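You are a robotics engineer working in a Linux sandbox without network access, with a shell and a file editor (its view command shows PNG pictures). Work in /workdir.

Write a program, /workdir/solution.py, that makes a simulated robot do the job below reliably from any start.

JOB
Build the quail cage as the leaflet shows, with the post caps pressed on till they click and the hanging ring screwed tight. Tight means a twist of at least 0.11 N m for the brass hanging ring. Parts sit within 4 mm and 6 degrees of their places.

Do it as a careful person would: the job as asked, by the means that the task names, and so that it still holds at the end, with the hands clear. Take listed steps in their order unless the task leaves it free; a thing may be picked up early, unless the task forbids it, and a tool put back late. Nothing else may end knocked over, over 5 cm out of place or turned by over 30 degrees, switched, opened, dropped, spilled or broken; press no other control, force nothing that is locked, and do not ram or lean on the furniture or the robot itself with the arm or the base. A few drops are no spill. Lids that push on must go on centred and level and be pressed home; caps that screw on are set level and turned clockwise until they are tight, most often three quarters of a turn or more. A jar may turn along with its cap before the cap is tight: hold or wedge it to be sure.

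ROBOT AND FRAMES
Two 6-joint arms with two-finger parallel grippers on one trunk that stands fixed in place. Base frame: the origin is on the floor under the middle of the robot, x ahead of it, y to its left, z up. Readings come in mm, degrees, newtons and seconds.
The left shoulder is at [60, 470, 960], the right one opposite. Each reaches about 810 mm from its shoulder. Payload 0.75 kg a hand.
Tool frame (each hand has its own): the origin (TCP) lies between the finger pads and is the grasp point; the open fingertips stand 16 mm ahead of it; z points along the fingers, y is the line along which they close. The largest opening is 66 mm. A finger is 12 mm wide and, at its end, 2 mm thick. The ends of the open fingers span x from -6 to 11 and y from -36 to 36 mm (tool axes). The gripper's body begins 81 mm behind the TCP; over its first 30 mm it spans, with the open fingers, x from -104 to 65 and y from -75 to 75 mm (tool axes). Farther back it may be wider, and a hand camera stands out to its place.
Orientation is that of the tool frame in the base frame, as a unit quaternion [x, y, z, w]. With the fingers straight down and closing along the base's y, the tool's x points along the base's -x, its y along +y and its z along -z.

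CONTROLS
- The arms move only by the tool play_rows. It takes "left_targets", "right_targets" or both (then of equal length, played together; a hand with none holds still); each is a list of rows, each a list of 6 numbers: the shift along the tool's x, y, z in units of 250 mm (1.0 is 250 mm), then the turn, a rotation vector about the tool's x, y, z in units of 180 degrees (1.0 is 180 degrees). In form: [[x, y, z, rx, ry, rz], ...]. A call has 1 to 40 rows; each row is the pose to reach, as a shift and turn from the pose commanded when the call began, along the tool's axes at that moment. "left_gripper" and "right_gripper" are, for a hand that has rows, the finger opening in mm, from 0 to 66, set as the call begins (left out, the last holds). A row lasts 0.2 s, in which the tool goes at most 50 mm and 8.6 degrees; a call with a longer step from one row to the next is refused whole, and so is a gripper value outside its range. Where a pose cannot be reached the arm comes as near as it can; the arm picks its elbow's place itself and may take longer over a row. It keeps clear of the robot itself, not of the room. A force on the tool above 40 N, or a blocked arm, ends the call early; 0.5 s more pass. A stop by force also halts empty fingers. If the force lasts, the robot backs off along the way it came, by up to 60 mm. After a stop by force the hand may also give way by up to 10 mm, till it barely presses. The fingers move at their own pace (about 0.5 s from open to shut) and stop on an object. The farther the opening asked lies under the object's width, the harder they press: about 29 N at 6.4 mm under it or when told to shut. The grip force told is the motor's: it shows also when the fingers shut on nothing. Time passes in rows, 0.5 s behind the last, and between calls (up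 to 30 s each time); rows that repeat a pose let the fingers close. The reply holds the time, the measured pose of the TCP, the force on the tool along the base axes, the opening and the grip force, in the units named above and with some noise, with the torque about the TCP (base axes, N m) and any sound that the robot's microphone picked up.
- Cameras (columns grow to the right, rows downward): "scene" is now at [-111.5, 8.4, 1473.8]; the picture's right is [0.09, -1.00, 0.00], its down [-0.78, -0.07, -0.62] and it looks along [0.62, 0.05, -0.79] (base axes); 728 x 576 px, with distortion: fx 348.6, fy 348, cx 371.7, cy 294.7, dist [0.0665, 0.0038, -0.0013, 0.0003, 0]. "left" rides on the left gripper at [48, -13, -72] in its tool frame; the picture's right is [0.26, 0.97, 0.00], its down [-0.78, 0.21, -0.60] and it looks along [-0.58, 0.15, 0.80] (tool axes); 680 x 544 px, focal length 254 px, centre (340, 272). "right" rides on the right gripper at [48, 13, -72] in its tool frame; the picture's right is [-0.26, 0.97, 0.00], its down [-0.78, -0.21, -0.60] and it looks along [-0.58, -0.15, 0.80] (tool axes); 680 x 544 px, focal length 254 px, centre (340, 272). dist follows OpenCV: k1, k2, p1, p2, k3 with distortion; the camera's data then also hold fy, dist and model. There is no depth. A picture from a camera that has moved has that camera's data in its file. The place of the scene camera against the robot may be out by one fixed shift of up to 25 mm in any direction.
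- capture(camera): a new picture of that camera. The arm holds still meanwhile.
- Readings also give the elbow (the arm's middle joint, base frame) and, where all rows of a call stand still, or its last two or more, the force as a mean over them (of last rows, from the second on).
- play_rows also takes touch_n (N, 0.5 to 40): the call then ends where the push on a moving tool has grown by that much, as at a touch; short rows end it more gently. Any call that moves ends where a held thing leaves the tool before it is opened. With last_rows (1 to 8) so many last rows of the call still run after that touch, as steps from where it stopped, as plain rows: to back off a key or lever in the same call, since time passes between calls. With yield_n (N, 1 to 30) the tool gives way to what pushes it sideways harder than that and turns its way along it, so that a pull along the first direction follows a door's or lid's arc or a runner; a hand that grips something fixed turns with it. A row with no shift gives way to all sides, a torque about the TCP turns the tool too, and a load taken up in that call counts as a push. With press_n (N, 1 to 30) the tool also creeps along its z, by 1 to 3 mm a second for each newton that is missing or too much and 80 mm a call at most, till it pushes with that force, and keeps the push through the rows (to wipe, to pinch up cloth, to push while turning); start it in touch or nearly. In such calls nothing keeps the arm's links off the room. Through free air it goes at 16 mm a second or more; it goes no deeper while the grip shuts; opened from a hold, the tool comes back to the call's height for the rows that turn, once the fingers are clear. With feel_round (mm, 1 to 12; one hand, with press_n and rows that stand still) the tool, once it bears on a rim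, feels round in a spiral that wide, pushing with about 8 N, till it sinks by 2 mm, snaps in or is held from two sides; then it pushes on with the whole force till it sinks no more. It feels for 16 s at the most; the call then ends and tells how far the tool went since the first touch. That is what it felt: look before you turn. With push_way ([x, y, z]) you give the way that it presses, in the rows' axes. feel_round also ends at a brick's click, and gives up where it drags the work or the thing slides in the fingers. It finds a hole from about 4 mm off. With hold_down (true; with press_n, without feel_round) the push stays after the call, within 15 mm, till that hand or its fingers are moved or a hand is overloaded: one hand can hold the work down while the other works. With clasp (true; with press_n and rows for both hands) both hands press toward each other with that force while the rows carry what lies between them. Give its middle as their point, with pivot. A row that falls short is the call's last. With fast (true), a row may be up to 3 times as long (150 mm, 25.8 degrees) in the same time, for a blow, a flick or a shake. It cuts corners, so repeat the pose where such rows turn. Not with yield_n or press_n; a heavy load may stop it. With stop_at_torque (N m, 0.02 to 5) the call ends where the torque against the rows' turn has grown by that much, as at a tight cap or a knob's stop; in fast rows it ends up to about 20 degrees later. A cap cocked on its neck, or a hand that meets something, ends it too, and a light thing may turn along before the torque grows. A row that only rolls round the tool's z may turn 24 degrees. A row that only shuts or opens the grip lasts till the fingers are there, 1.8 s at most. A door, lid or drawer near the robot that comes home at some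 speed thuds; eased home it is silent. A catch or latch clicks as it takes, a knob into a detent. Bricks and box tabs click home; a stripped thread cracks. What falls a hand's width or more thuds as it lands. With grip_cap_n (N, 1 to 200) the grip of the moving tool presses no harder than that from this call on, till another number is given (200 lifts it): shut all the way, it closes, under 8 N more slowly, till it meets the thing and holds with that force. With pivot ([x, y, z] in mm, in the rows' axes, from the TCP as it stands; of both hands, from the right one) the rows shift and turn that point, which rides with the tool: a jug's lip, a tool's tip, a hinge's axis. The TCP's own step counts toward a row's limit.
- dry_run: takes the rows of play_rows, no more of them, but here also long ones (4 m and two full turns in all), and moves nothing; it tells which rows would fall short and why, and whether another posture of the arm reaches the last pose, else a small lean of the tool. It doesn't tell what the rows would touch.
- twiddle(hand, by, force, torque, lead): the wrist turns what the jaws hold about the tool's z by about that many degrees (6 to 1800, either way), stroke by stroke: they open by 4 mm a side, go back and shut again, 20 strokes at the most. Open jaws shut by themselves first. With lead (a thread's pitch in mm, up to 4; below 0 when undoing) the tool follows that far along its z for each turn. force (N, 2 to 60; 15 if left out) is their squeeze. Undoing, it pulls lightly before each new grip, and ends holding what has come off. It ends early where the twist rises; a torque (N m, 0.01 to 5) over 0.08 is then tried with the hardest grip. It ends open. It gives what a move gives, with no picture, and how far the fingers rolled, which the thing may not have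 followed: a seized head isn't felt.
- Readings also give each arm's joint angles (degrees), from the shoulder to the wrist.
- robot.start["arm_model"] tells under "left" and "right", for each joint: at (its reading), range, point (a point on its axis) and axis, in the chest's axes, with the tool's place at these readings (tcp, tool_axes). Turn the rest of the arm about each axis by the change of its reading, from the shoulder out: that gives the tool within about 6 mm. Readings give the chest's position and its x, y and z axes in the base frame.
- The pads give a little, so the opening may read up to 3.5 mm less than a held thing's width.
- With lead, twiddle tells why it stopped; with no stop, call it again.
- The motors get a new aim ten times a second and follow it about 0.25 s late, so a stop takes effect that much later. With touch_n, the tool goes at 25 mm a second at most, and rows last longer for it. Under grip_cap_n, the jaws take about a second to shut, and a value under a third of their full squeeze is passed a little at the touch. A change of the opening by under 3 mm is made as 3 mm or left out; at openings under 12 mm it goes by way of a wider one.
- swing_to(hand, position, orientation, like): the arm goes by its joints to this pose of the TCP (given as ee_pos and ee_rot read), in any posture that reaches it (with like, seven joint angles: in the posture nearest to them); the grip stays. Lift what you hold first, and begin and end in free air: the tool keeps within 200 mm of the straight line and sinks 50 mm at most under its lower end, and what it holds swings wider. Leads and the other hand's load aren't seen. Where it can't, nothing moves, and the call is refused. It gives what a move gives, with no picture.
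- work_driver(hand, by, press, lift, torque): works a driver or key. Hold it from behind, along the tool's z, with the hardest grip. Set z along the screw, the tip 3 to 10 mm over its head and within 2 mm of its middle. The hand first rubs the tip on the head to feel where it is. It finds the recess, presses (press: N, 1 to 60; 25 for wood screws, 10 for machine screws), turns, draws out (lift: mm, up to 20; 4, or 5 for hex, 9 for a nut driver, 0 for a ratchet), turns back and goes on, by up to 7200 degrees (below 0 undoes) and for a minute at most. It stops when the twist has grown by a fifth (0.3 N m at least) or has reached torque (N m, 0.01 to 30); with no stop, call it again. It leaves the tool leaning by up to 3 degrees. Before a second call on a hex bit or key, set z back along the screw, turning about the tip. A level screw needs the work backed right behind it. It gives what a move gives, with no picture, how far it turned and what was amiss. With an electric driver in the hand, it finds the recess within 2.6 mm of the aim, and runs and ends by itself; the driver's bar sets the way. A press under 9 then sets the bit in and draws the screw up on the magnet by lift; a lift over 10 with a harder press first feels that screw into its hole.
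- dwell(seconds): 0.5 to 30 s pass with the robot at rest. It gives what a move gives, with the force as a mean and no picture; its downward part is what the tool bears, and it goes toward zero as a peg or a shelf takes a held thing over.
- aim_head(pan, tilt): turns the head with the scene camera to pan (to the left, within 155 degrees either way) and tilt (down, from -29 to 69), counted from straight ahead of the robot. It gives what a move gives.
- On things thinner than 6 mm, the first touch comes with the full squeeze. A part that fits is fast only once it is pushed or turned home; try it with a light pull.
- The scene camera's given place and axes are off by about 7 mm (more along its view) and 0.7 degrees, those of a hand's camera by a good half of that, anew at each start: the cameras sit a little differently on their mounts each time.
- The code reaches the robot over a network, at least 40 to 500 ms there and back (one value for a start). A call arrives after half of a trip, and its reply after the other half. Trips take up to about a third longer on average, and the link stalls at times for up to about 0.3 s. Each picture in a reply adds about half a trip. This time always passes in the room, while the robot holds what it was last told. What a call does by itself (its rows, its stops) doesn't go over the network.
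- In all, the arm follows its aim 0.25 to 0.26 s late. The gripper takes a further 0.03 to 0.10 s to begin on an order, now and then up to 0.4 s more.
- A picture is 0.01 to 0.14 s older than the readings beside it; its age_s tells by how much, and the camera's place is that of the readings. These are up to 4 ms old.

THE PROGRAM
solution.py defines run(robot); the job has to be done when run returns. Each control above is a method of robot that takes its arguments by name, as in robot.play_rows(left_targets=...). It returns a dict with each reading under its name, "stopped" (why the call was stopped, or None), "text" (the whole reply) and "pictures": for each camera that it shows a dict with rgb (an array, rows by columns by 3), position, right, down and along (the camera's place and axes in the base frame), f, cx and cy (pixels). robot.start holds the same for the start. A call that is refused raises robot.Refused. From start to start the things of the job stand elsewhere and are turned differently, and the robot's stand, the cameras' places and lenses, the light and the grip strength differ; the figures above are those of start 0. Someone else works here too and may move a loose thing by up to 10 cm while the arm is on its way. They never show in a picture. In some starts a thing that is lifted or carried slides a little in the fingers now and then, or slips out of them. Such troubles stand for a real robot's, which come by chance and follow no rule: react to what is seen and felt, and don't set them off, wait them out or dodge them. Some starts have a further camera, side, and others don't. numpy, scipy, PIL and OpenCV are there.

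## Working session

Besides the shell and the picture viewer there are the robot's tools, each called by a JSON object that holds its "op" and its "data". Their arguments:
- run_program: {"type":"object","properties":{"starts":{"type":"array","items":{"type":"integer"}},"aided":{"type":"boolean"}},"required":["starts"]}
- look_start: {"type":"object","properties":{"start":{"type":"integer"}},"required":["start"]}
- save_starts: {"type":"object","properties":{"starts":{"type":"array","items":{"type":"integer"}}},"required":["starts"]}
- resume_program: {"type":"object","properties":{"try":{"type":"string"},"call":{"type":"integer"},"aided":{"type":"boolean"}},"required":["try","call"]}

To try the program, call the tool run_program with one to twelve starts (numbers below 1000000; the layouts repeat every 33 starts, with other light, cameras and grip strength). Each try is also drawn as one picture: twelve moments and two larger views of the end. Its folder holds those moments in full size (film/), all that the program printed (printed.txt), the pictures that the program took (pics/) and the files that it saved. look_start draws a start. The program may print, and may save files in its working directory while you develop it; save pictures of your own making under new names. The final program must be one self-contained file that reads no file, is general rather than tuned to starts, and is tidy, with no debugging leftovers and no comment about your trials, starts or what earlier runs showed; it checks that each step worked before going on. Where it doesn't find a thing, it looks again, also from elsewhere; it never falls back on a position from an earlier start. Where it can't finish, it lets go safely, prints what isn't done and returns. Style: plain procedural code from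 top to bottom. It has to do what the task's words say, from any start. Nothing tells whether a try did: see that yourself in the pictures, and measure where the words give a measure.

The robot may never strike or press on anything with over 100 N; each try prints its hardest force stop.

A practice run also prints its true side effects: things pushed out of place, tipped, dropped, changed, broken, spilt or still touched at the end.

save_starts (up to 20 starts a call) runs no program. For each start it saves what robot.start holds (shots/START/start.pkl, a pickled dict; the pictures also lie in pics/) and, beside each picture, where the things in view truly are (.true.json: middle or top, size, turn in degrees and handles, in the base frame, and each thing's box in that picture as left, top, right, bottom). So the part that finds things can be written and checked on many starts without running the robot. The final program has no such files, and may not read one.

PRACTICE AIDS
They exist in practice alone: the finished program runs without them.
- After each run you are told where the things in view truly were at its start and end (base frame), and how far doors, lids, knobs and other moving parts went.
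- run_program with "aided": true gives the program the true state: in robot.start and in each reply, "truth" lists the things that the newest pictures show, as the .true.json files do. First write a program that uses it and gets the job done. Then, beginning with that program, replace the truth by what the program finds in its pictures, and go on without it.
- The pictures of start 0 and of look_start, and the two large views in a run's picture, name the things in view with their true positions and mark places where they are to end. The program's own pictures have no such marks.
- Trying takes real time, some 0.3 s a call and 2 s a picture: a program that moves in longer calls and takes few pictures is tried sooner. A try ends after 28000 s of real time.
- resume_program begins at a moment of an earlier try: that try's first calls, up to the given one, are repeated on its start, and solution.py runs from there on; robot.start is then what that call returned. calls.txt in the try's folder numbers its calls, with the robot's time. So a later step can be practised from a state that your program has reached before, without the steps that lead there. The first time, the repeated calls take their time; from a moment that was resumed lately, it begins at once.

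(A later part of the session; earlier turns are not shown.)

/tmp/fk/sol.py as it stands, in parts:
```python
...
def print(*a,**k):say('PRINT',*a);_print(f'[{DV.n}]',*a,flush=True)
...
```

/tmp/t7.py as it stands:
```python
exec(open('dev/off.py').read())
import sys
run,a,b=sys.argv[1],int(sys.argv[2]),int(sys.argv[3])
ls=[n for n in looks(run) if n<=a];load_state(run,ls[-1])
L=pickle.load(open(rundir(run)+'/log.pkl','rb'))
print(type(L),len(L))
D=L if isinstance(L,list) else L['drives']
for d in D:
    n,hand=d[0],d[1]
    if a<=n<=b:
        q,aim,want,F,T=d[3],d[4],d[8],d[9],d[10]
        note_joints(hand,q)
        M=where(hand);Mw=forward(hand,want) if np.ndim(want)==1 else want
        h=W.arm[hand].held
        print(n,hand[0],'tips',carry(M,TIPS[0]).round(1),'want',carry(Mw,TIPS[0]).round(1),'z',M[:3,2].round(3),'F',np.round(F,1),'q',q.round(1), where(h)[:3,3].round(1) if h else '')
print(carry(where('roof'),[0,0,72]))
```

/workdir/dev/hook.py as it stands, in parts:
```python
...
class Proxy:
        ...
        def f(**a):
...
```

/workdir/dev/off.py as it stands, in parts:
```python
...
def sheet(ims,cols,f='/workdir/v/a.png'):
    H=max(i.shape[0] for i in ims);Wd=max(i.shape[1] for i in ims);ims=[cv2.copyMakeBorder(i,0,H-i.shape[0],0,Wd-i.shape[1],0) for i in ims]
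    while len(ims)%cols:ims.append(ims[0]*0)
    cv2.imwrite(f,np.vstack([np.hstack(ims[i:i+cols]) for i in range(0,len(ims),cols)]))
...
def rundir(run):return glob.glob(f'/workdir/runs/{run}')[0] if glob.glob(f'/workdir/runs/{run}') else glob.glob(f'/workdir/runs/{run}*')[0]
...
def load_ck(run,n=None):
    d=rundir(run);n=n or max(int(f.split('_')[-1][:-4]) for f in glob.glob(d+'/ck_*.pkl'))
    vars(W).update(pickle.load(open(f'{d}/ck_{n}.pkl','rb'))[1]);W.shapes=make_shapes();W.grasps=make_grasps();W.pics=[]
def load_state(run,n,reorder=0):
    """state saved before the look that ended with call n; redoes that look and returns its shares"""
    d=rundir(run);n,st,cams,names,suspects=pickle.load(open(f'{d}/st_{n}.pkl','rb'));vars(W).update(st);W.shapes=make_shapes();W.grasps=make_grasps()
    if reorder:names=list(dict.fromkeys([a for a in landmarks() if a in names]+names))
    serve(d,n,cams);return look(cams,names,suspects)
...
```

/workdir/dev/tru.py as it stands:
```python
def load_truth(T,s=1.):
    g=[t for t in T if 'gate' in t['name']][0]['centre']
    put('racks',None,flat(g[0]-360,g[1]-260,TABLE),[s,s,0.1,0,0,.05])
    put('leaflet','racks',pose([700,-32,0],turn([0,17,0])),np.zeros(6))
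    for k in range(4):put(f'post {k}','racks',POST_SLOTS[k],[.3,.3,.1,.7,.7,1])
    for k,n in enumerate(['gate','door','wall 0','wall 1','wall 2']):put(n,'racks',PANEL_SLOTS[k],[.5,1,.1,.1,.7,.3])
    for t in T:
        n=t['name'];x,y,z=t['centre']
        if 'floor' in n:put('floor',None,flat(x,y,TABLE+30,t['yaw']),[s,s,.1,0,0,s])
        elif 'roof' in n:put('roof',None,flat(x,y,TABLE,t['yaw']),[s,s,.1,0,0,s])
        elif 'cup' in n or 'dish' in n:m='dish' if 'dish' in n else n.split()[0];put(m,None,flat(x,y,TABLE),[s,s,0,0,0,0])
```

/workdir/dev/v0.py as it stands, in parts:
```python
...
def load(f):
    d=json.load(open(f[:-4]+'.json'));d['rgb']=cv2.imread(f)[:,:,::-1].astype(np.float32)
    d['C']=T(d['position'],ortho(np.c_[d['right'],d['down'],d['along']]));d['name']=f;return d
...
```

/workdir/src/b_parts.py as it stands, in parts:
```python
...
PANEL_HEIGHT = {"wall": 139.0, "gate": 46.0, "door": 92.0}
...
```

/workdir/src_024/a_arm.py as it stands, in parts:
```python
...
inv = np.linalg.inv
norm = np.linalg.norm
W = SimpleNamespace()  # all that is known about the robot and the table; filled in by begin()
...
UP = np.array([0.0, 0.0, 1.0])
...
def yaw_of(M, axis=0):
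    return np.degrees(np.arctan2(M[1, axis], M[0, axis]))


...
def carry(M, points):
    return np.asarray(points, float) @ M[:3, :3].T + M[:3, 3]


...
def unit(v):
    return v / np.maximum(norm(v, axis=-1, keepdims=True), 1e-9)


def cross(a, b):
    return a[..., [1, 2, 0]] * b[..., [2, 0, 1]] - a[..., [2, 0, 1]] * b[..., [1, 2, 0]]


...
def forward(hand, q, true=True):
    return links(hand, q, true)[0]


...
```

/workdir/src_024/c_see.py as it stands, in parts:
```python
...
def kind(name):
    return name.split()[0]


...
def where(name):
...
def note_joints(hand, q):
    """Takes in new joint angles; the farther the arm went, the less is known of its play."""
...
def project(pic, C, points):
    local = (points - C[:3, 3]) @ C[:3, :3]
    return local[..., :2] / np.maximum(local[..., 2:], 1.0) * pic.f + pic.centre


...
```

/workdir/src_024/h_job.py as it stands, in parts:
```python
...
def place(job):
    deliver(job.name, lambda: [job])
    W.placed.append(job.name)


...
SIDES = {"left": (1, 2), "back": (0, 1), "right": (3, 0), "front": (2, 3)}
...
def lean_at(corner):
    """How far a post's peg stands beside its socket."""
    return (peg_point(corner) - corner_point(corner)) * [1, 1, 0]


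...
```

```bash
cd /workdir && python3 /tmp/t7.py 024_start73 797 802 | cut -c1-170; python3 dev/lg.py 024_start81 0 9999 | grep -B12 "PRINT Try" | grep -v "try slid" | cut -c1-170 | head -50
```

```text
<class 'list'> 722
797 r tips [ 711.3 -306.6  802.3] want [ 708.  -300.1  800.6] z [ 0.64 -0.16 -0.76] F [-18.2  -5.9   2.9] q [ 20.9  55.   58.3 -37.1  37.8  53.8] 
798 r tips [ 711.8 -307.2  802.1] want [ 708.  -300.1  800.6] z [ 0.64 -0.16 -0.76] F [-18.3  -7.    3.2] q [ 20.9  55.1  58.  -37.2  38.   53.6] 
799 r tips [ 720.2 -309.6  790. ] want [ 718.2 -302.4  788.2] z [ 0.63 -0.17 -0.76] F [-17.8  -6.5   4.2] q [ 20.4  58.3  54.  -36.2  38.8  52.3] 
800 r tips [ 721.1 -308.5  789.3] want [ 718.2 -302.4  788.1] z [ 0.63 -0.16 -0.76] F [-16.4  -6.3   3.5] q [ 20.3  58.5  53.7 -35.8  38.4  52. ] 
801 r tips [ 722.9 -307.3  790.7] want [ 718.2 -302.4  788.1] z [ 0.64 -0.15 -0.75] F [ 6.8  3.4 -5.5] q [ 20.3  58.5  53.7 -35.9  37.8  52. ] 
802 r tips [ 721.4 -309.4  790.6] want [ 718.2 -302.4  788.1] z [ 0.63 -0.16 -0.76] F [-4.8 -2.3 -5.5] q [ 20.3  58.5  53.7 -36.   38.7  52. ] 
[ 715.71 -301.46  805.36]
757 rl p1=100 p3=86 roof=54 f=46 p 3:[1.6 -0.3 0. -0.1 0.2 1.] | F[-13.1 0.9] post 3[ 2.8 -0.3 -0.3]t0/0.8 roof[2.5 3.3 1.2]t0/0.4
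761 pressed 6 [1.2 -0.1 -1. 0. -0.1 0.] [5.7, -6.3, 12.3] 13.4 clicks 0
762 pressed 12 [1.3 -0.1 -1.4 0. -0.2 -0.] [4.5, -8.3, 16.2] 13.7 clicks 0
763 pressed 18 [1. 0.2 -1.9 -0. -0.2 -0.1] [3.2, -5.4, 19.1] 13.9 clicks 0
764 SOUND ['heard: snap']
764 pressed 24 [0.9 0.4 -2.9 -0. -0.2 -0.1] [4.6, -5.8, 20.9] 14.3 clicks 1
765 pressed 0 [1. 0.5 -2.8 -0. -0.2 -0.1] [-1.0, -0.1, 7.6] 14.3 clicks 1
767 CK place_cap
769 r cap3=83 | cap 3[-8.5 0.2 -0.3]t86/86.2
771 r cap3=75 | cap 3[-8.1 0.4 -0.3]t86/86.3
776 PRINT Trying again: the right hand does not get at the cap 3
--
856 lr p2=79 p3=76 roof=83 f=31 cap3=18 | F[-10.8 -1.6] post 0[-2.9 4.2 -0.1]t0/0.4 post 1[-2.2 -4.5 0.5]t0/0.2 post 2[5.3 2.3 0. ]t0/2.1 post 3[ 5.9 -3.4 -0.8]t0/0.9 roo
856 discover right scans cap67 cap70
859 l p3=33 roof=83 f=41 | F[-10.3 -1.6] post 0[-2.4 3.8 0. ]t0/0.4 post 1[-1.8 -4.2 0.6]t0/0.3 post 2[ 5.1 2.1 -0.2]t0/2.1 post 3[ 5.7 -3.3 -1. ]t0/0.9 roof[1.8 4.3 0.1]
859 discover left scans
861 l p3=29 roof=77 | F[-10.6 -1.8] post 0[-2.3 3.7 0. ]t0/0.4 post 1[-1.7 -4.3 0.7]t0/0.3 post 2[ 5.2 2.2 -0.3]t0/2.2 post 3[ 5.9 -3.2 -0.9]t0/1.0 roof[2.1 4.4 0.1]t0/0.
861 discover left cap 3[276. -313. 743.] scans cap58
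861 PRINT Trying again: no grasp brings the cap 3 to its place
```

```bash
cd /workdir && python3 dev/lg.py 024_start67 640 705 p | grep -v "try slid\|anchor" | cut -c1-330; cat > /tmp/t15.py <<'E'
exec(open('dev/off.py').read())
run='024_start67'
load_state(run,673)
L=pickle.load(open(rundir(run)+'/log.pkl','rb'))
F=inv(where('floor'));print({c:W.post_at[c] for c in range(4)},yaw_of(where('floor')))
for d in L:
    n,hand=d[0],d[1]
    if 663<=n<=690 and W.arm[hand].held:
        note_joints(hand,d[3]);M=F@where('wall 1');want=F@forward(hand,d[8])@inv(where(hand))@where('wall 1')
        print(n,'keys',carry(M,[[-78,0,0],[78,0,0]]).round(1).tolist(),'up',M[:3,2].round(3),'want',want[:3,3].round(1),'F',np.round(d[9],0))
E
python3 /tmp/t15.py
```

```text
643 rl dish=99 blue=64 p1=83 p2=75 p3=89 f=51 w1=87 p 0:[-0.8 1.6 -0.1 0.1 0.1 0.2] w 1:[0.1 1.4 5.2 -0.7 0. 0.1] | F[6.5 1. ] wall 1[0. 0.5 0.6]t0/0.5
648 rl dish=97 blue=68 yellow=100 p0=19 p1=92 p2=70 p3=75 f=36 w1=92 w 1:[1.4 -2. -0.4 -0.2 0. -0.2] | F[7.2 1.9] wall 1[-0.1 -0.3 0. ]t0/0.5
653 rl dish=95 blue=51 p1=92 p2=80 p3=93 f=91 w1=92 w 1:[0.1 -2. -0.5 -0.1 -0.2 0.] | F[6.7 1.4] wall 1[-0.8 -0.6 -0.6]t1/0.6
658 rl dish=100 blue=76 yellow=100 p0=52 p1=88 p2=91 p3=74 f=55 w1=89 dish:[-2. 0.5 -0. 0. -0.1 -0.1] blue:[-1.9 0.6 -0. 0. -0.1 -0.1] yellow:[-1.9 0.5 0.1 0. -0.1 -0.1] p 0:[-1.8 0.3 0.1 -0.4 -1. 0.3] p 1:[-1.8 0.7 -0.3 -0.3 0.3 -0.2 | F[4.7 1.9] wall 1[-0.1 -0.5 -1.2]t1/1.0
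662 rl dish=100 blue=69 p1=70 p2=73 p3=75 f=36 w1=97 w 1:[1. -1.9 1.3 -0.1 -0.1 0.] | F[5. 1.5] wall 1[ 0. -0.2 -0.7]t1/1.1
671 lowered to 125.1
673 rl dish=100 blue=76 p0=84 p1=70 p2=81 p3=79 f=41 w1=95 w 1:[1. -1.6 0.2 0.2 -0.1 0.] | F[5.5 1.2] wall 1[ 0. -0.3 -0.2]t0/0.1
680 lowered to 10.2
680 go_on 10.2
685 rl dish=96 blue=44 yellow=100 p0=76 p1=95 p2=72 p3=88 f=41 w1=88 p 1:[1.1 0.2 -0.1 -3. -0.1 -0.5] p 2:[0.7 -0.3 0. 3.4 0.5 -0.2] p 3:[0.7 0.1 0.1 3.7 0.3 -0.2] w 1:[2.3 -0.2 10.3 1. 0.1 -0.8] | F[6.3 1.2] post 1[ 0. -3.3 -2. ]t5/3.4 wall 1[-0.5 1.8 -1.3]t2/1.0
685 plan wall 1 ('left', 0.15, 'tilt', 0, 'w', 6, array([0., 0., 133.]), 'drop', 0)
690 l dish=99 blue=87 yellow=86 p0=68 p3=62 f=43 w1=93 dish:[0.3 1.7 -0. -0. -0. 0.] blue:[0.3 1.7 -0.1 -0. -0. 0.] yellow:[0.3 1.7 -0.1 -0. -0. 0.] p 0:[0.3 1.8 -0.1 0.1 -0. -0.2] p 1:[0.2 1.7 -0. 0.1 -0.1 0.1] p 2:[0.3 1.7 -0. 0.1 - | F[6.6 2.9] post 1[-0.2 -3.5 -2. ]t5/3.3 wall 1[-0.5 1.2 -1.2]t2/1.1
692 l dish=92 blue=85 yellow=95 p0=83 p3=69 f=35 w1=90 | F[6.7 2.8] post 1[-0.2 -3.5 -2. ]t5/3.3 wall 1[-0.3 1. -1.2]t2/1.1
695 fingers 0 2.4 31.4
696 lowered to 8.4
701 rl dish=94 blue=73 yellow=80 p0=75 p2=92 p3=65 f=62 w1=75 | F[5.7 2.5] post 1[ 0.4 -3.1 -1.8]t5/3.2 wall 1[ 0. 1.7 -7.5]t2/0.8
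705 rl dish=90 blue=74 yellow=79 p0=85 p1=91 p3=75 f=58 w1=88 p 1:[0.1 0.1 -0. -2. -0.4 -0.1] w 1:[0.1 -0.2 6.6 1.4 -0.5 0.1] | F[5.7 2.5] wall 1[-0.5 -0.2 -0.9]t2/2.0
705 plan wall 1 ('right', 0.15, 'tilt', 0, 'w', 6, array([0., 0., 133.]), 'drop', 0)
{0: 'post 3', 1: 'post 2', 2: 'post 0', 3: 'post 1'} 179.80617798956757
663 keys [[84.7, 77.7, 144.8], [83.9, -78.3, 145.0]] up [-0.  0.  1.] want [ 93.2   6.2 139. ] F [-6. 12. -5.]
664 keys [[84.7, 78.0, 145.0], [83.9, -78.0, 145.1]] up [-0.  0.  1.] want [ 93.2   6.2 139. ] F [-8. 12. -6.]
665 keys [[85.3, 76.9, 144.6], [84.1, -79.1, 145.3]] up [-0.  0.  1.] want [ 93.2   6.2 139. ] F [-10.  14.  -7.]
666 keys [[83.9, 77.2, 142.6], [82.8, -78.8, 143.2]] up [0. 0. 1.] want [ 93.2   6.1 135.3] F [  9. -16.   4.]
667 keys [[83.8, 77.1, 139.1], [82.9, -78.9, 139.7]] up [0. 0. 1.] want [ 93.2   6.1 131.8] F [ 10. -15.   5.]
668 keys [[83.6, 77.1, 138.1], [82.5, -78.9, 138.4]] up [0. 0. 1.] want [ 93.2   6.  128.3] F [  8. -14.   4.]
669 keys [[84.2, 76.5, 131.7], [83.5, -79.5, 132.3]] up [-0.  0.  1.] want [ 93.2   5.9 124.8] F [ 10. -14.   4.]
670 keys [[84.0, 77.2, 130.8], [83.3, -78.8, 131.0]] up [-0.  0.  1.] want [ 93.2   5.9 122.3] F [  9. -14.   4.]
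671 keys [[84.9, 77.7, 125.2], [84.3, -78.3, 125.4]] up [-0.  0.  1.] want [ 93.2   5.8 119.8] F [ 1. -2.  4.]
674 keys [[84.2, 78.9, 107.4], [83.6, -77.1, 106.6]] up [-0.   -0.01  1.  ] want [93.2  6.6 99.3] F [  8. -14.   3.]
675 keys [[84.7, 79.5, 86.1], [83.6, -76.5, 85.0]] up [ 0.   -0.01  1.  ] want [93.   6.2 79.3] F [-0. -1.  4.]
676 keys [[85.5, 79.5, 66.9], [85.4, -76.5, 65.7]] up [-0.   -0.01  1.  ] want [92.8  5.9 59.3] F [ 2. -4.  5.]
677 keys [[85.2, 80.6, 46.4], [84.4, -75.4, 45.0]] up [-0.   -0.01  1.  ] want [92.6  5.4 39.3] F [ 2. -3.  4.]
678 keys [[83.8, 79.4, 26.7], [83.6, -76.6, 25.9]] up [-0.   -0.01  1.  ] want [92.3  5.  19.2] F [ 2. -2.  5.]
679 keys [[84.0, 83.5, 13.1], [83.4, -72.5, 9.9]] up [ 0.01 -0.02  1.  ] want [92.   4.6 -0.9] F [ 1. -2.  9.]
680 keys [[83.2, 84.5, 12.2], [83.2, -71.4, 8.5]] up [ 0.01 -0.02  1.  ] want [92.   4.5 -4.4] F [ 1. -4. 10.]
682 keys [[81.1, 66.7, 46.6], [81.6, -89.3, 44.2]] up [ 0.01 -0.01  1.  ] want [91.2 -7.9 38.4] F [ 3. -5. -3.]
689 keys [[82.0, -22.5, 37.2], [82.8, 124.4, 89.7]] up [-0.01 -0.34  0.94] want [90.4 52.6 54.7] F [ 10. -22.   2.]
```

```bash
cd /workdir && grep "est-true" runs/024_start67/log.txt | grep "^\[6[4-9][0-9] " | sed 's/.*\] *est-true/&/;s/dish[^ ]*\[[^]]*\][^ ]*//;s/blue\[[^]]*\][^ ]*//;s/yellow\[[^]]*\][^ ]*//' | tr -s ' ' | cut -c1-260 | head -9;  python3 dev/lg.py 024_start67 600 643 p | grep -v "try slid\|anchor" | cut -c1-200; cat > /tmp/t16.py <<'E'
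exec(open('dev/off.py').read())
ims=[]
def cropat(pic,p,R=30,size=380):
    C=where(pic.eye);u0=project(pic,C,p);r=pic.f*R/max((p-C[:3,3])@C[:3,2],30);sc=size/2/r
    return cv2.warpAffine(np.clip(pic.rgb*1.4,0,255).astype(np.uint8)[:,:,::-1].copy(),np.array([[sc,0,size/2-sc*u0[0]],[0,sc,size/2-sc*u0[1]]]),(size,size),flags=cv2.INTER_CUBIC)
for n in (662,673,685):
    load_state('024_start67',n);F=inv(where('floor'))
    print(n,[carry(F@where(W.post_at[c]),[0,0,140]).round(1) for c in SIDES['right']],[(F@where(p.eye))[:3,3].round() for p in W.pics])
    for pic in W.pics:
        ims.append(cropat(pic,carry(where(W.post_at[3]),[0,0,130]),25));ims.append(cropat(pic,carry(where(W.post_at[3]),[0,0,15 if n==685 else 75]),25 if n==685 else 90))
sheet(ims,4)
E
python3 /tmp/t16.py
```

```text
[643 999s] est-true post 0[ 8.3 0.5 -2.1]t0/1.4 post 1[ 6.2 0.9 -1.8]t0/0.2 post 2[ 7. 1.6 -1.8]t0/0.3 post 3[ 6.6 1.3 -0.8]t0/0.2 floor[ 6.5 1. -0.4]t0/0.2 wall 1[6.5 1.5 0.2]t0/0.5
[648 1010s] est-true post 0[ 9. 1. -1.7]t0/1.4 post 1[ 7.2 1.9 -1.7]t0/0.1 post 2[ 7.4 2.3 -1.8]t0/0.3 post 3[ 7.2 1.6 -1.1]t0/0.3 floor[ 7.2 1.9 -0.4]t0/0.1 wall 1[ 7.1 1.6 -0.4]t0/0.5
[653 1021s] est-true post 0[ 8.2 0.7 -1.6]t0/1.3 post 1[ 6.2 1.3 -2. ]t0/0.2 post 2[ 7.2 1.9 -1.5]t0/0.2 post 3[ 6.6 0.9 -1.3]t0/0.3 floor[ 6.7 1.4 -0.4]t0/0.0 wall 1[ 5.9 0.8 -1. ]t1/0.6
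[658 1033s] est-true post 0[ 5. 1.6 -1.5]t0/0.2 post 1[ 4.9 2.3 -2.3]t0/0.5 post 2[ 5. 2.4 -1.4]t0/0.3 post 3[ 4.8 1.7 -1.5]t0/0.3 floor[ 4.7 1.9 -0.4]t0/0.1 wall 1[ 4.6 1.4 -1.6]t1/1.0
[662 1042s] est-true post 0[ 4.9 1.7 -1.4]t0/0.2 post 1[ 4.9 1.4 -2.2]t0/0.5 post 2[ 5.7 2.4 -1.4]t0/0.1 post 3[ 5.5 0.9 -1.6]t0/0.2 floor[ 5. 1.5 -0.4]t0/0.1 wall 1[ 5. 1.3 -1.1]t1/1.1
[673 1051s] est-true post 0[ 4.9 1.9 -1.4]t0/0.1 post 1[ 4.3 0.8 -2.1]t0/0.6 post 2[ 6.5 2.3 -1.5]t0/0.2 post 3[ 6.1 1.1 -1.6]t1/0.4 floor[ 5.5 1.2 -0.4]t0/0.2 wall 1[ 5.5 0.9 -0.6]t0/0.1
[685 1066s] est-true post 0[ 6.1 2.1 -1.5]t0/0.5 post 1[ 6.3 -2.1 -2.4]t5/3.4 post 2[ 7.8 1.5 -1.6]t3/3.4 post 3[ 6.2 1.5 -1.8]t4/4.1 floor[ 6.3 1.2 -0.4]t0/0.1 wall 1[ 5.8 3. -1.7]t2/1.0
[690 1080s] est-true post 0[ 6.4 3.7 -1.6]t0/0.3 post 1[ 6.4 -0.6 -2.4]t5/3.3 post 2[ 8.1 3.1 -1.6]t3/3.5 post 3[ 6.5 2.7 -1.6]t4/4.4 floor[ 6.6 2.9 -0.4]t0/0.1 wall 1[ 6.1 4.1 -1.6]t2/1.1
[692 1082s] est-true post 0[ 6.5 3.6 -1.5]t0/0.3 post 1[ 6.5 -0.7 -2.4]t5/3.3 post 2[ 8.2 3.1 -1.6]t3/3.5 post 3[ 6.9 2.4 -1.6]t4/4.5 floor[ 6.7 2.8 -0.4]t0/0.1 wall 1[ 6.4 3.8 -1.6]t2/1.1
600 rl dish=91 p2=68 p3=70 f=44 w0=86 dish:[0.8 -3.4 0.1 -0.1 -0.1 0.4] blue:[0.3 -3.7 -0.1 -0.1 -0.1 0.4] yellow:[0.3 -3.2 0. -0.1 -0.1 0.4] p 0:[-0. -2.8 0.1 -0.1 -0.1 0.4] p 1:[-0. -4. -0.2 -0.1 -0
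606 lowered to 129.7
608 rl dish=90 p2=60 p3=85 f=48 w0=83 p 0:[0.7 -1.7 0. -0. 0. -0.5] p 2:[-0.7 -1.7 0.1 0.3 0.4 -0.4] w 0:[2.2 -1.9 -3.1 -0.2 -0.8 -0.6] | F[ 7.8 -2.9] wall 0[-0.3 2.1 -0.9]t1/0.9
614 lowered to 30.1
614 go_on 30.1
619 rl dish=100 blue=70 yellow=100 p0=62 p2=77 p3=72 f=36 w0=84 w 0:[0.2 1. -5.8 -1.3 0. 0.2] | F[ 7.6 -2.3] wall 0[-0.8 2.3 -5.3]t0/1.3
619 plan wall 0 None
619 sits wall 0 True [1.2 5.8]
619 CK place_wall right
619 plan wall 1 ('left', 0.99, 'tilt', 20, 'w', 6, array([0., 0., 133.]), 'drop', 0)
624 l w1=92 | wall 1[5.6 0.2 0.4]t0/0.3
626 l w1=90 | wall 1[6.1 0.2 0.4]t0/0.3
631 fingers 0 2.4 30.6
633 l w1=98 | wall 1[ 5.9 -1.3 -0.9]t0/0.8
639 rl dish=100 p2=85 p3=73 f=54 w1=86 dish:[-0.6 2. -0.2 0.1 0.2 -0.] blue:[-0.5 2.1 0.1 0.1 0.2 -0.1] yellow:[-0.5 2. -0.2 0.1 0.2 -0.1] p 0:[-0.4 1.9 -0.3 0.1 0.2 -0.1] p 1:[-0.4 2.1 0.3 0.1 0.2 -0
643 rl dish=99 blue=64 p1=83 p2=75 p3=89 f=51 w1=87 p 0:[-0.8 1.6 -0.1 0.1 0.1 0.2] w 1:[0.1 1.4 5.2 -0.7 0. 0.1] | F[6.5 1. ] wall 1[0. 0.5 0.6]t0/0.5
662 [array([ 84. , -86.1, 139.7]), array([ 84.7,  85.1, 140.6])] [array([186., 142., 371.]), array([ 71.,  21., 372.])]
673 [array([ 83.6, -86.1, 139.8]), array([ 84.7,  85.6, 140.6])] [array([187., 140., 371.]), array([ 69.,  24., 346.])]
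685 [array([ 83.8, -93.2, 139.4]), array([ 84. ,  94.8, 140.2])] [array([187., 140., 371.]), array([ 69.,  10., 263.])]
```

View /workdir/v/a.png

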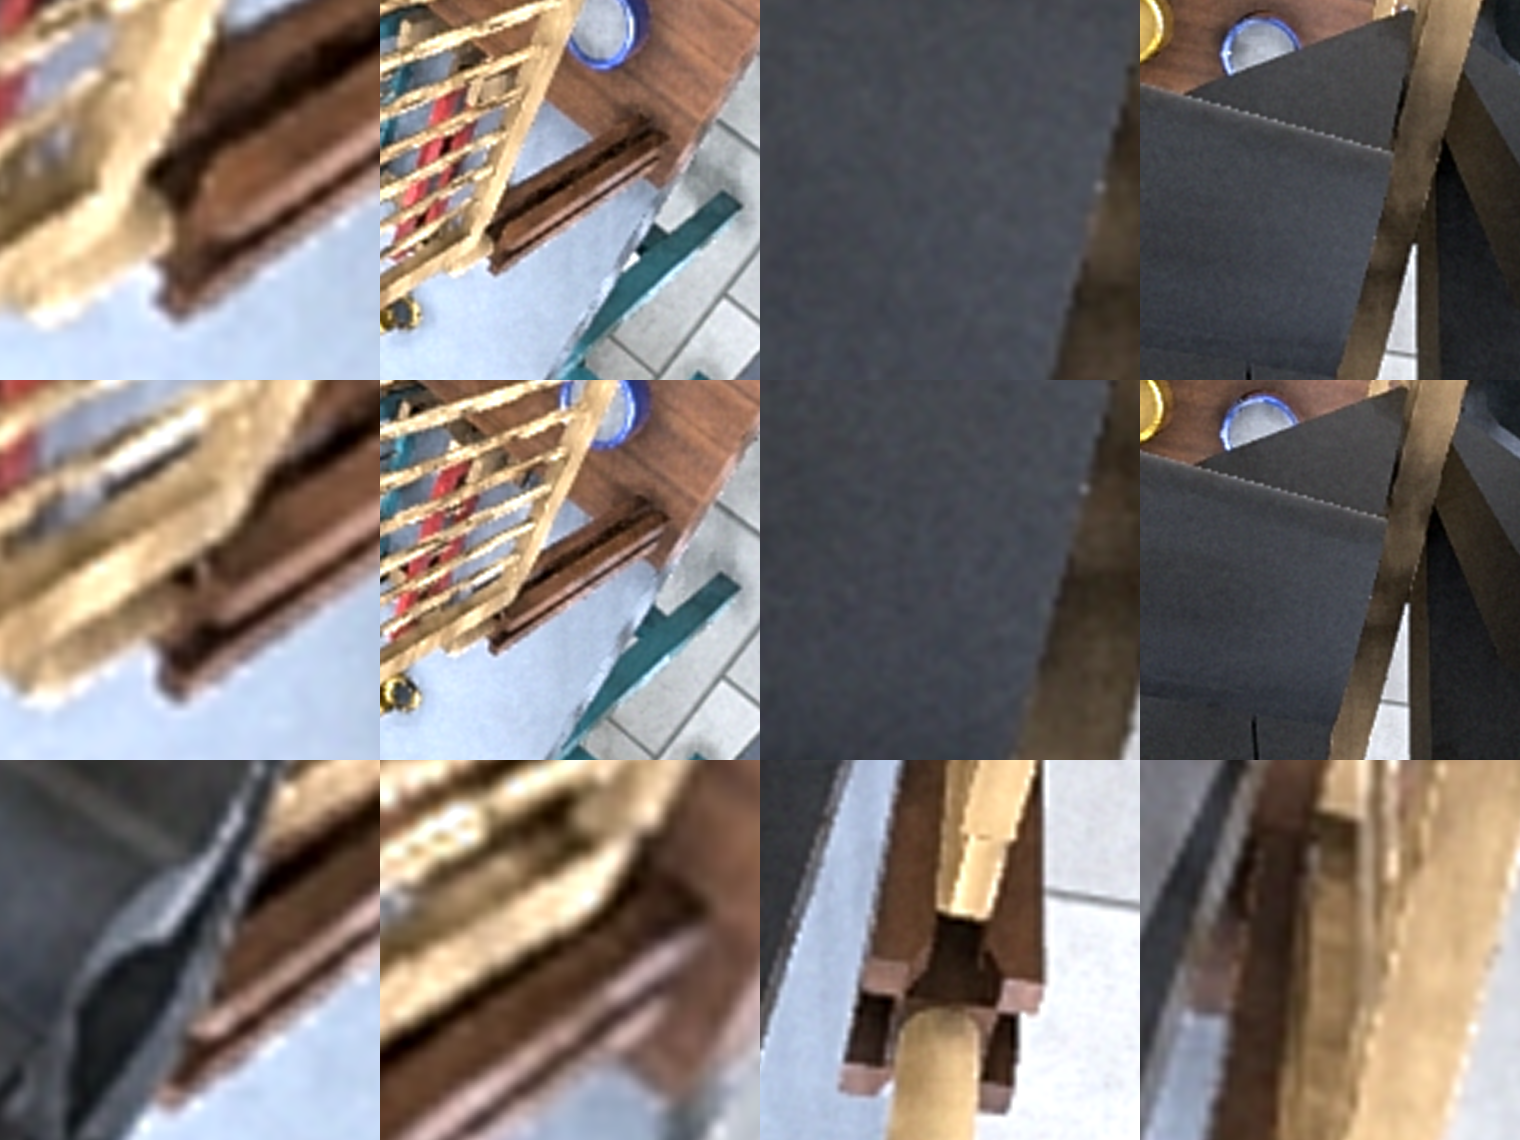

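```bash
cd /workdir && grep -n "def drive" -A12 dev/hook.py | cut -c1-260 | head -30; cat > /tmp/t17.py <<'E'
exec(open('dev/off.py').read())
import re
load_ck('024_start69')
for d in sorted(glob.glob('runs/02[34]_start*')):
    L=pickle.load(open(d+'/log.pkl','rb'));T=open(d+'/log.txt').read();out=[]
    for m in re.finditer(r'\[(\d+) \d+s\] *go_on ([\d.-]+)',T):
        n=int(m[1]);D=[e for e in L if n-8<=e[0]<=n and not e[6] and e[7]];
        D=[e for e in D if e[0]>=max([k for k in range(n-9,n+1) if k not in [x[0] for x in D]])]
        if not D or D[0][7] in('roof',True):continue
        E=[]
        for e in D:
            A,B=forward(e[1],e[3]),forward(e[1],e[8]);h=PANEL_HEIGHT[kind(e[7])]
            along=unit(cross(B[:3,1],UP));p=B[:3,3]-h*UP;err=carry(A@inv(B),p)-p;E.append(err@along)
        out.append(e[7][0]+e[1][0]+'['+' '.join('%.0f'%x for x in E)+']')
    print(d[5:],' '.join(out))
E
python3 /tmp/t17.py
```

```text
023_start10 wl[-0 -1 -1 0 1 -0 -0 1] wl[0 1 1 1 0 0 0 -0] wl[-0 -0 -1 -1 -0 -1 -1 -1 -4] gl[1 1 1 1 1] dl[1 1 1 1 0 0]
023_start13 wl[-3 -0 0 1 -0 -0 -1 0] wl[-1 -0 -1 2 1 1 0 0 -0] wl[2 -0 0 0 0 0 -0] gl[-0 0 1 2 1] dl[2 1 1 2 1 1]
023_start14 wl[-2 1 -0 0 -1 -1 -1 -1 -2] wl[0 -1 -1 -0 -0 -1 -0] wl[0 1 1 -1 1 1 1 -0] gl[0 0 -0 0 -0] dl[-1 -0 0 -0 0 0 0]
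023_start15 wl[-2 0 0 -0 -1 -1 -1] wl[1 -0 -0 -2 -0 0 0] wl[-2 -2 -2 -1 0 1 1 1 7] wl[-1 -0 -0 -0 0 1 1 2] gl[-1 -1 -1 0] dl[0 -0 -1 1 1 1 1 2]
023_start16 wl[0 0 1 1 0 0 -0 0 1] wl[2 0 1 0 -0 -0 1 0] wl[1 2 1 0 -1 -0 -0] gl[-0 1 1 1 1] dl[-1 0 -0 1 1]
023_start2 
023_start26 wl[-1 0 -0 0 1 1 0 1] wl[-0 1 1 0 0 0 1 1 2] wl[0 1 -1 -1 -0 -0 -1 -1 -2] gl[1 1 0 -0 0] dl[1 0 0 -1 -1 -1 -2 -2]
023_start3 wl[-1 -0 -0 0 -0 1 1 0] wl[-0 -1 0 -0 -0 -0 1] wl[2 2 1 1 1 0 0 -1 -2]
023_start4 wl[1 -0 -0 -1 0 0 -1 -1] wl[2 -0 0 1 1 0 1 2 3] wl[1 -0 1 1 1 1 1 1] gl[-1 0 1 1 -0] dl[-0 0 0 1 1 -0 -1 -1]
023_start6 wl[0 -0 1 1 1 1 0 0] wl[-1 -1 0 -0 0 -0 0 0] wl[1 -0 1 1 -0 -0 -1 -1] gl[-1 -0 -1 -1 -1] dl[-0 -0 -0 -0 -0 -1 -0 -1 -1]
023_start7 wl[-2 -2 -2 -2 -1 -1 -1]
023_start8 wl[0 -0 -0 -0 -1 -1 -0 -0 0] wl[-0 0 -1 -0 -0 0 1 1 2] wl[0 0 0 -0 1 1 0] gl[0 0 2 2 1 0 1 1] dl[-0 -1 -1 -0 -1 -1 -1 -2]
024_start67 wl[1 -0 -1 -1 -1 -1 -1 -1 -1] wl[2 -2 -1 -1 -2 -1] wl[-1 -1 -1 -3 -1 -6 -7]
024_start68 wl[0 -1 -0 0 0 -0 -1 -2 -2] wl[1 0 1 -0 0 -1 -1] wl[-1 0 0 1 -0 0 0 1] gl[-0 -1 1 -1 -1] dl[0 0 1 1 1 1 2 2]
024_start69 wl[0 1 -0 -1 -1 -0 0 0 1] wl[-0 -0 -1 -1 -0 -1 -1 -1 -1] wl[-1 0 2 2 1 1 -0 0] gl[-0 1 1 0 1] dl[2 1 0 -0 0]
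024_start70 wl[1 0 0 1 1 1 1 1 1] wl[-1 0 0 -0 -0 1 1 2 2] wl[-1 -1 0 -0 -0 -0 -1 -1 -0] gl[-1 -0 -1 -0 -0] dl[-0 -1 -0 -1 -2 -2 -3]
024_start73 wl[-0 0 -0 1 0 0] wl[-1 -1 -0 -0 -0 -0 -0 -1] wl[0 0 -1 -1 -1 -1 -1] gl[1 -1 -0 0] dl[-1 -0 -0 -1 -1 -2 -2 -3 -3]
024_start76 wl[0 1 0 0 -1 -0 1 1] wl[-1 1 0 -0 0 0 0 1] wl[-1 0 1 1 -0 0 -0] gl[-0 1 0 0 1] dl[1 1 1 1 2]
024_start81 wl[-0 1 -1 -1 -1 -1 -1 -1 -0] wl[-0 1 -0 -0 0 1 1] wl[1 1 1 1 1 1 1 2 2] gl[0 1 1 0 0] dl[1 0 -0 0 0]
024_start83 wl[1 -0 -0 -0 -1 -1 -1 -1 -2] wl[-0 -0 -0 -0 -0 -0 -0 0] wl[1 -1 -1 -0 -0 -1 -1 -1 1] gl[-0 -1 -1 -1 -1] dl[0 0 -0 -0 0]
024_start84 wl[1 1 -0 0 0 0 0 0] wl[-1 1 1 1 0 1 1 -1] wl[1 1 1 1 1 -1] gl[1 0 1 1 1] dl[0 1 0 -0 -0 0 1]
024_start85 wl[-0 -0 0 0 0 0 0 -0] wl[-0 -0 0 -0 -0 1 1 1 2] wl[0 1 0 -0 -1 -0 -0 -1 -1] gl[2 1 2 2 2 1 1 2 1] dl[-1 -0 -1 -1 -0]
024_start86 wl[-1 0 1 1 2 1 0 -0] wl[0 -0 -2 -0 -1 -1 -1]
024_start92 wl[1 0 0 0 -0 -0 -0 0] wl[-0 -0 -0 0 0 -1 -0 1] wl[-0 -1 -1 -1 -0 -0 -0 -1] gl[-0 0 1 0] dl[1 -0 0 -0 -0 -1 -1 -1 -2]
```

```bash
cd /workdir && n=$(grep "CK place_wall right" runs/023_start15/log.txt | sed 's/\[\([0-9]*\).*/\1/'); python3 dev/lg.py 023_start15 $n $((n+110)) p | grep -v "try slid\|anchor" | sed 's/ dish:.*|/ |/;s/ blue:.*|/ |/;s/ yellow:.*|/ |/' | cut -c1-220 | head -48; for d in runs/02[34]_start*; do echo -n "$(basename $d): "; grep -h "sits \(wall\|gate\|door\)" $d/log.txt | sed 's/.*sits //;s/True//;s/wall ./w/' | tr -s ' ' | tr '\n' ' '; echo; done
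```

```text
465 rl dish=98 blue=71 yellow=100 p0=77 p1=85 p2=94 p3=51 f=55 w1=89 | F[-5.8 6.6] wall 1[0.8 0.4 1.7]t0/0.3
465 sits wall 1 True [0.4 1.4]
465 CK place_wall right
465 plan wall 2 ('left', 0.33, 'tilt', 0, 'w', 6, array([0., 0., 133.]), 'drop', 0)
468 l w2=96 w 2:[1.6 -0.1 -0. -0. -0.1 -0.8] | wall 2[-3.1 5.3 0.4]t0/0.4
470 l w2=92 | wall 2[-3.5 5.4 0.4]t0/0.5
473 fingers 0 2.5 33.2
475 l w2=96 | wall 2[-4.4 4.6 0.8]t0/0.8
479 rl dish=96 blue=71 yellow=95 p0=88 p1=78 p2=65 p3=69 f=72 w2=96 | F[-5.7 5. ] wall 2[-1. 0.6 2.1]t0/0.3
482 rl dish=100 blue=76 yellow=99 p0=87 p1=85 p2=60 p3=75 f=75 w2=89 | F[-5.6 4.8] wall 2[-0.5 1. 1.3]t0/0.0
491 lowered to 129.2
493 rl dish=95 blue=68 yellow=100 p0=98 p1=85 p2=55 p3=68 f=83 w2=86 w 2:[-3.5 0.3 6.2 0.9 4.1 -0.4] | F[-5.7 4.6] wall 2[ 1.8 -0.1 7.8]t0/4.0
493 go_on 140.0
498 rl dish=95 blue=70 p0=82 p1=83 p2=63 p3=62 f=80 w2=93 w 2:[-2. 0.5 0.5 0.2 1.4 -0.5] | F[-5.4 4.4] wall 2[ 2.1 -0.3 7.6]t4/1.8
505 lowered to 129.1
507 rl dish=95 blue=67 p0=95 p1=87 p2=61 p3=68 f=93 w2=86 w 2:[-1.7 -0.1 1.3 -0.3 0. -0.1] | F[-5.4 4.5] wall 2[ 2.7 -0.1 7.9]t5/0.2
525 lowered to 12.6
525 go_on 12.6
530 rl dish=100 blue=83 yellow=93 p0=96 p1=67 p2=27 p3=37 f=71 w2=28 | F[-6. 5.1] post 2[-2. 24.6 -4.1]t17/0.5 post 3[-1.1 25.1 -3.5]t17/0.3 wall 2[11.2 1. 0.5]t0/0.0
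535 rl dish=92 blue=71 yellow=81 p0=96 p1=69 p3=53 f=73 w2=35 | F[-6.1 5.3] post 2[-2. 24.6 -4.1]t17/0.5 post 3[-1.9 25.8 -3.5]t17/0.5 wall 2[11.2 1. 0.5]t0/0.0
539 rl dish=95 blue=66 yellow=100 p0=100 p1=32 p2=7 p3=34 f=91 w2=88 w 2:[-5. -0.4 -1.7 -3.5 -2.9 -3.4] | F[-5.2 5.1] post 2[-1.9 23.8 -4.1]t16/0.5 post 3[-1.7 24.6 -3.5]t16/0.5 wall 2[ 2. 5.2 -1.4]t0/4.5
539 sits wall 2 False [12.5 6.5]
539 plan wall 2 ('left', 0.39, 'tilt', 0, 'w', 6, array([0., 0., 133.]), 'drop', 0)
543 l dish=95 blue=57 yellow=87 p0=100 p3=38 f=60 w2=60 w 2:[1.6 -3.3 1.9 1. 0.2 -4.7] | F[-5.5 5.2] post 2[-2.9 22.8 -4.1]t16/0.5 post 3[-1.7 24.7 -3.5]t16/0.5 wall 2[4.4 0.9 0.6]t0/3.6
545 l dish=91 blue=70 yellow=88 p3=26 f=54 w2=46 | F[-5.8 5.4] post 2[-3.1 22.5 -4.1]t16/0.5 post 3[-2. 24.9 -3.5]t16/0.5 wall 2[4.6 1.3 0.4]t0/3.6
551 fingers 0 2.5 33.6
553 l w2=92 w 2:[-2.6 0.7 0. 1.6 0.7 0.8] | wall 2[-5.6 6.2 -0.1]t2/1.8
556 rl dish=85 blue=65 yellow=98 p0=83 p1=15 p2=31 p3=34 f=33 w2=94 | F[-6.3 6.6] post 1[ 9.2 -9.7 -4. ]t10/0.5 wall 2[ 0.4 -0.1 0.6]t12/12.4
561 rl dish=100 blue=61 yellow=100 p0=89 p1=47 p2=33 p3=13 f=63 w2=91 | F[-3.7 7. ] post 1[10.1 -9.1 -4. ]t10/0.1 wall 2[-1.3 0.8 0. ]t12/12.9
564 rl dish=100 blue=67 yellow=100 p0=87 p1=26 p2=9 p3=17 f=72 w2=93 | F[-3. 6.2] post 1[ 9.9 -9.3 -4. ]t10/0.1 wall 2[-1.4 0.6 -0.7]t1/0.3
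568 rl dish=100 blue=61 yellow=98 p0=86 p1=24 p2=52 p3=53 f=47 w2=100 p 2:[0.4 -0.5 -0. -2.1 -0. -0.] | F[-2.7 5.5] post 1[ 9.7 -9.4 -4. ]t10/0.1 wall 2[-1.4 0.3 -0.1]t1/0.2
575 lowered to 128.9
023_start10: w [1.7 4. ] w [0.4 1.6] w [1.9 1.4] gate [1.4 2.1] door [0.9 1.8] 
023_start13: w [1.2 1.3] w [1.1 0.8] w [1.2 1.2] gate [1.3 0.9] door [0.8 0.4] 
023_start14: w [0.5 1.5] w [2. 1.4] w [1.6 0.2] gate [0.7 2. ] door [0.6 0.7] 
023_start15: w [1.4 0.6] w [0.4 1.4] w False [12.5 6.5] w [0.7 0.5] gate [1.9 1.5] door [2.1 0.8] 
023_start16: w [4.2 6.7] w [0.5 0.4] w [0.4 0.1] gate [0.8 0.6] door [1. 0.9] 
023_start2: 
023_start26: w [0.9 1.2] w [0.9 2.5] w [0.6 0.6] gate [0.8 0.4] door [0.2 0.6] 
023_start3: w [1.1 1.2] w [0.9 1. ] w [3.3 6. ] 
023_start4: w [0.9 0.3] w [1.1 0.5] w [1. 0.8] gate [1.3 0.6] door [0.9 1.4] 
023_start6: w [1.1 0.8] w [1.3 0.7] w [0.5 0.7] gate [1.3 0.8] door [1.2 2.3] 
023_start7: w [1.7 2.1] 
023_start8: w [1.4 1.7] w [0.7 1. ] w [1.2 1.7] gate [4. 3.2] door [0.9 0.4] 
024_start67: w [0.9 0.3] w [1.2 5.8] w [3.4 4.4] 
024_start68: w [2. 3.] w [0.9 0.4] w [2.5 2.2] gate [0.4 1.2] door [1.4 1.5] 
024_start69: w [1.3 0.7] w [1. 1.1] w [0.7 0.7] gate [2.1 4.9] door [0.6 1.2] 
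024_start70: w [0.3 0.3] w [1.4 0.3] w [2.1 3.4] gate [0.9 0.7] door [0.6 1.4] 
024_start73: w [1.3 0.8] w [1.7 9.2] w [0.9 1. ] gate [1. 1.6] door [1. 1.] 
024_start76: w [0.9 1.4] w [0.4 2.6] w [0.5 1.4] gate [0.5 0.5] door [1.3 2.6] 
024_start81: w [0.7 1.6] w [1.6 1.3] w [0.9 0.8] gate [1.8 0.3] door [1.6 0.9] 
024_start83: w [1.9 1.5] w [2. 0.4] w [0.7 2.3] gate [1.4 1.2] door [1. 2.3] 
024_start84: w [1.6 1. ] w [0.7 0.4] w [1.3 0.9] gate [1. 3.5] door [1. 0.1] 
024_start85: w [1. 0.8] w [0.8 0.4] w [2.8 2.7] gate [1.6 2.6] door [0.7 1.2] 
024_start86: w [0.9 0.4] w [0.7 1.2] 
024_start92: w [1.1 2.9] w [0.4 1.3] w [1.8 0.1] gate [1.3 1.5] door [0.8 1.6] 
```

```bash
cd /workdir && cat > /tmp/t18.py <<'E'
exec(open('dev/off.py').read())
import re
for d in sorted(glob.glob('runs/024_start*')):
    T=open(d+'/log.txt').read();out=[]
    for m in re.finditer(r'\[(\d+) \d+s\] CK place(?:_wall (\w+)| (gate|door))',T):
        n=int(m[1])
        if not os.path.exists(f'{d}/ck_{n}.pkl'):continue
        vars(W).update(pickle.load(open(f'{d}/ck_{n}.pkl','rb'))[1]);c=SIDES[m[2] or 'front']
        a,b=(carry(where(W.post_at[k]),[0,0,140]) for k in c);out.append('%.1f(%.0f,%.0f)'%(norm(a-b)-170,*[norm(lean_at(k)) for k in c]))
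    print(d[9:],' '.join(out))
E
python3 /tmp/t18.py; grep -n "place(\|bring(\|lower(\|rise_of\|panel_job" src/*.py dev/*.py | cut -c1-170; grep -n "^def \|=wrap\|^for n in\|globals()" dev/hook.py | cut -c1-200
```

```text
start67 -0.3(2,0) -0.4(1,0) -1.0(0,2) -0.6(1,17)
start68 0.5(0,0) 0.9(1,1) 0.9(3,1) 0.9(1,1) 0.0(1,0)
start69 1.0(1,1) -0.7(1,1) -0.6(2,1) 0.0(2,2) 0.7(1,1)
start70 -2.3(6,1) 1.5(2,0) 0.8(1,1) -0.8(1,1) 0.7(1,2)
start73 -0.5(1,1) -0.2(1,2) 3.3(4,1) -0.4(1,1) 0.3(1,1)
start76 -0.6(1,1) 0.1(0,1) 1.0(2,1) 2.3(1,2) -0.4(1,1)
start81 0.3(1,1) 0.1(1,1) -1.7(1,1) 2.4(1,2) 1.2(1,1)
start83 0.4(1,1) -0.8(2,1) 0.3(2,1) 3.0(2,2) 1.3(2,2)
start84 -0.1(0,0) -1.3(1,0) -0.8(1,0) -0.8(1,1) -1.0(0,1)
start85 0.4(1,0) 0.1(1,1) 0.7(1,1) 1.3(2,1) 1.6(1,1)
start86 0.3(1,0) -1.4(1,3) -0.6(1,1)
start92 -1.6(1,1) 1.4(3,0) 0.5(0,1) 0.1(0,1) -1.3(0,2)
src/g_handle.py:118:def rise_of(name):
src/g_handle.py:130:        cost += awkwardness(hand, M @ grasp.taken, rise_of(name), hand_balls(hand, grasp.girth), world,
src/g_handle.py:266:    make_way(hand, [tool, tool @ pose([0, 0, -BACK]), lifted(tool, rise_of(name))])
src/g_handle.py:273:        lift(hand, rise_of(name))
src/g_handle.py:285:def lower(hand, job, seat, end):
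src/g_handle.py:347:    return lower(hand, job, seat, drop)
src/g_handle.py:370:        rest = lower(hand, job, seat, max(drop, job.entry - 11) if wide and rest > job.entry - 7 else drop)
src/g_handle.py:430:def bring(job, choice):
src/g_handle.py:451:        lower(hand, job, seat, choice.drop - 3)
src/g_handle.py:482:        bring(job, choice)
src/h_job.py:22:def building_place():
src/h_job.py:268:def panel_job(name, corners, rest=0.0):
src/h_job.py:295:def place(job):
src/h_job.py:314:    place(post_job(name, corner))
src/h_job.py:326:        plans = [plan(panel_job(walls[-1], SIDES[other])) for other in sides]
src/h_job.py:329:    place(panel_job(max(walls, key=lambda wall: holder(wall) is not None), SIDES[side]))
src/h_job.py:398:    place(roof_job())
src/z_run.py:50:    W.site = building_place()
src/z_run.py:95:        return bring(job, None)
src/z_run.py:130:    attempt(place, panel_job("gate", SIDES["front"]))
src/z_run.py:131:    attempt(place, panel_job("door", SIDES["front"], PANEL_HEIGHT["gate"]))
src/z_run.py:140:    bring(home_job(hand), None)
dev/c3.py:2:src=src.replace("return C,dict(","""T=lambda i:loc(twists(pts[i],np.eye(3)))
dev/ed.py:3:    s=open(f).read();assert s.count(a)>=1,(f,a);assert n==0 or s.count(a)==n,(f,a,s.count(a));open(f,'w').write(s.replace(a,b))
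dev/g1.py:17:  name=sys.argv[2].replace('_',' ');pt=eval(sys.argv[3]);R=float(sys.argv[4])
dev/hook.py:58:    say('look',''.join(c[0] for c in cams),' '.join(f"{k.replace(' ','')}={v*100:.0f}" for k,v in r.items() if v is not None),*[f'{n}:{off6(where(n),M)}' f
dev/hook.py:96:            if 'floor' not in W.placed:W.post_at={};W.site=building_place()
dev/kin.py:19:    for i,(a,b) in enumerate([(1,2),(0,1),(3,0)]):do(panel_job(f'wall {i}',[posts[a],posts[b]]))
dev/kin.py:22:    for a,b in((1,2),(0,1),(3,0),(2,3)):do(panel_job('gate',[posts[a],posts[b]]),False)
dev/lg.py:6:    t=re.sub(r' +',' ',m[2]).replace('[ ','[').replace(' ]',']')
dev/lg.py:12:    if t.startswith('look'):t=re.sub(r'racks=\d+ ','',t[5:]).replace('post','p').replace('floor','f').replace('wall','w')
dev/p1.py:4:    t=time.time();from_truth(st);W.site=building_place();put('floor',None,W.site,np.zeros(6));out=[]
dev/p1.py:7:        c=plan(job);out.append(job.name.replace(' ','')[:1]+':'+S(c));put(job.name,job.base,inv(where(job.base))@job.seats()[c.seat if c else 0],np.zeros(6));
dev/p1.py:14:    do(panel_job("gate", SIDES["front"]));do(panel_job("door", SIDES["front"], 46))
dev/p2.py:2:from_truth(7);W.site=building_place();put('floor',None,W.site,np.zeros(6))
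dev/p4.py:16:        if b[0]>2:o.append('%s(%.0f,%.0f)d%.0f:%.1f'%(n.replace(' ',''),p[0],p[1],min(distance_from(h,p) for h in HANDS),b[0]))
dev/t1.py:14:        if n not in W.placed:bring(cup_job(n));W.placed.append(n)
dev/t1.py:18:        if n not in W.placed:bring(post_job(n,QUARTERS[k]));W.placed.append(n)
dev/t1.py:21:        if n not in W.placed:bring(panel_job(n,[posts[a],posts[b]]));W.placed.append(n)
dev/t1.py:22:    for j in(panel_job('gate',posts[2:]),panel_job('door',posts[2:],46),roof_job(posts)):
dev/t1.py:23:        if j.name not in W.placed:bring(j);W.placed.append(j.name)
dev/t2.py:11:        for job in (panel_job("gate",SIDES["front"]),panel_job("door",SIDES["front"],PANEL_HEIGHT["gate"])):
23:def say(*a):
25:def print(*a,**k):say('PRINT',*a);_print(f'[{DV.n}]',*a,flush=True)
26:def off6(M,G):return np.r_[(M-G)[:3,3],turn_of(M[:3,:3]@G[:3,:3].T)].round(1)
27:def wrap_(name,after=None,before=None):
28:    f=globals()[name]
34:    globals()[name]=g
35:def overlay(pic,names=None,sc=1):
43:def state():return {**{k:v for k,v in vars(W).items() if k not in('robot','shapes','grasps','pics','reply')},'arm':{h:SimpleNamespace(**{**vars(a),'job':None}) for h,a in W.arm.items()}}
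44:def ck(tag):
47:def tr(names):
57:def _look(r,b,cams,names,suspects=()):
65:def _disc(r,b,pic,names):
72:def _drive(r,b,hand,path,pace=0,opening=None,free=True):
89:def run(robot):
```

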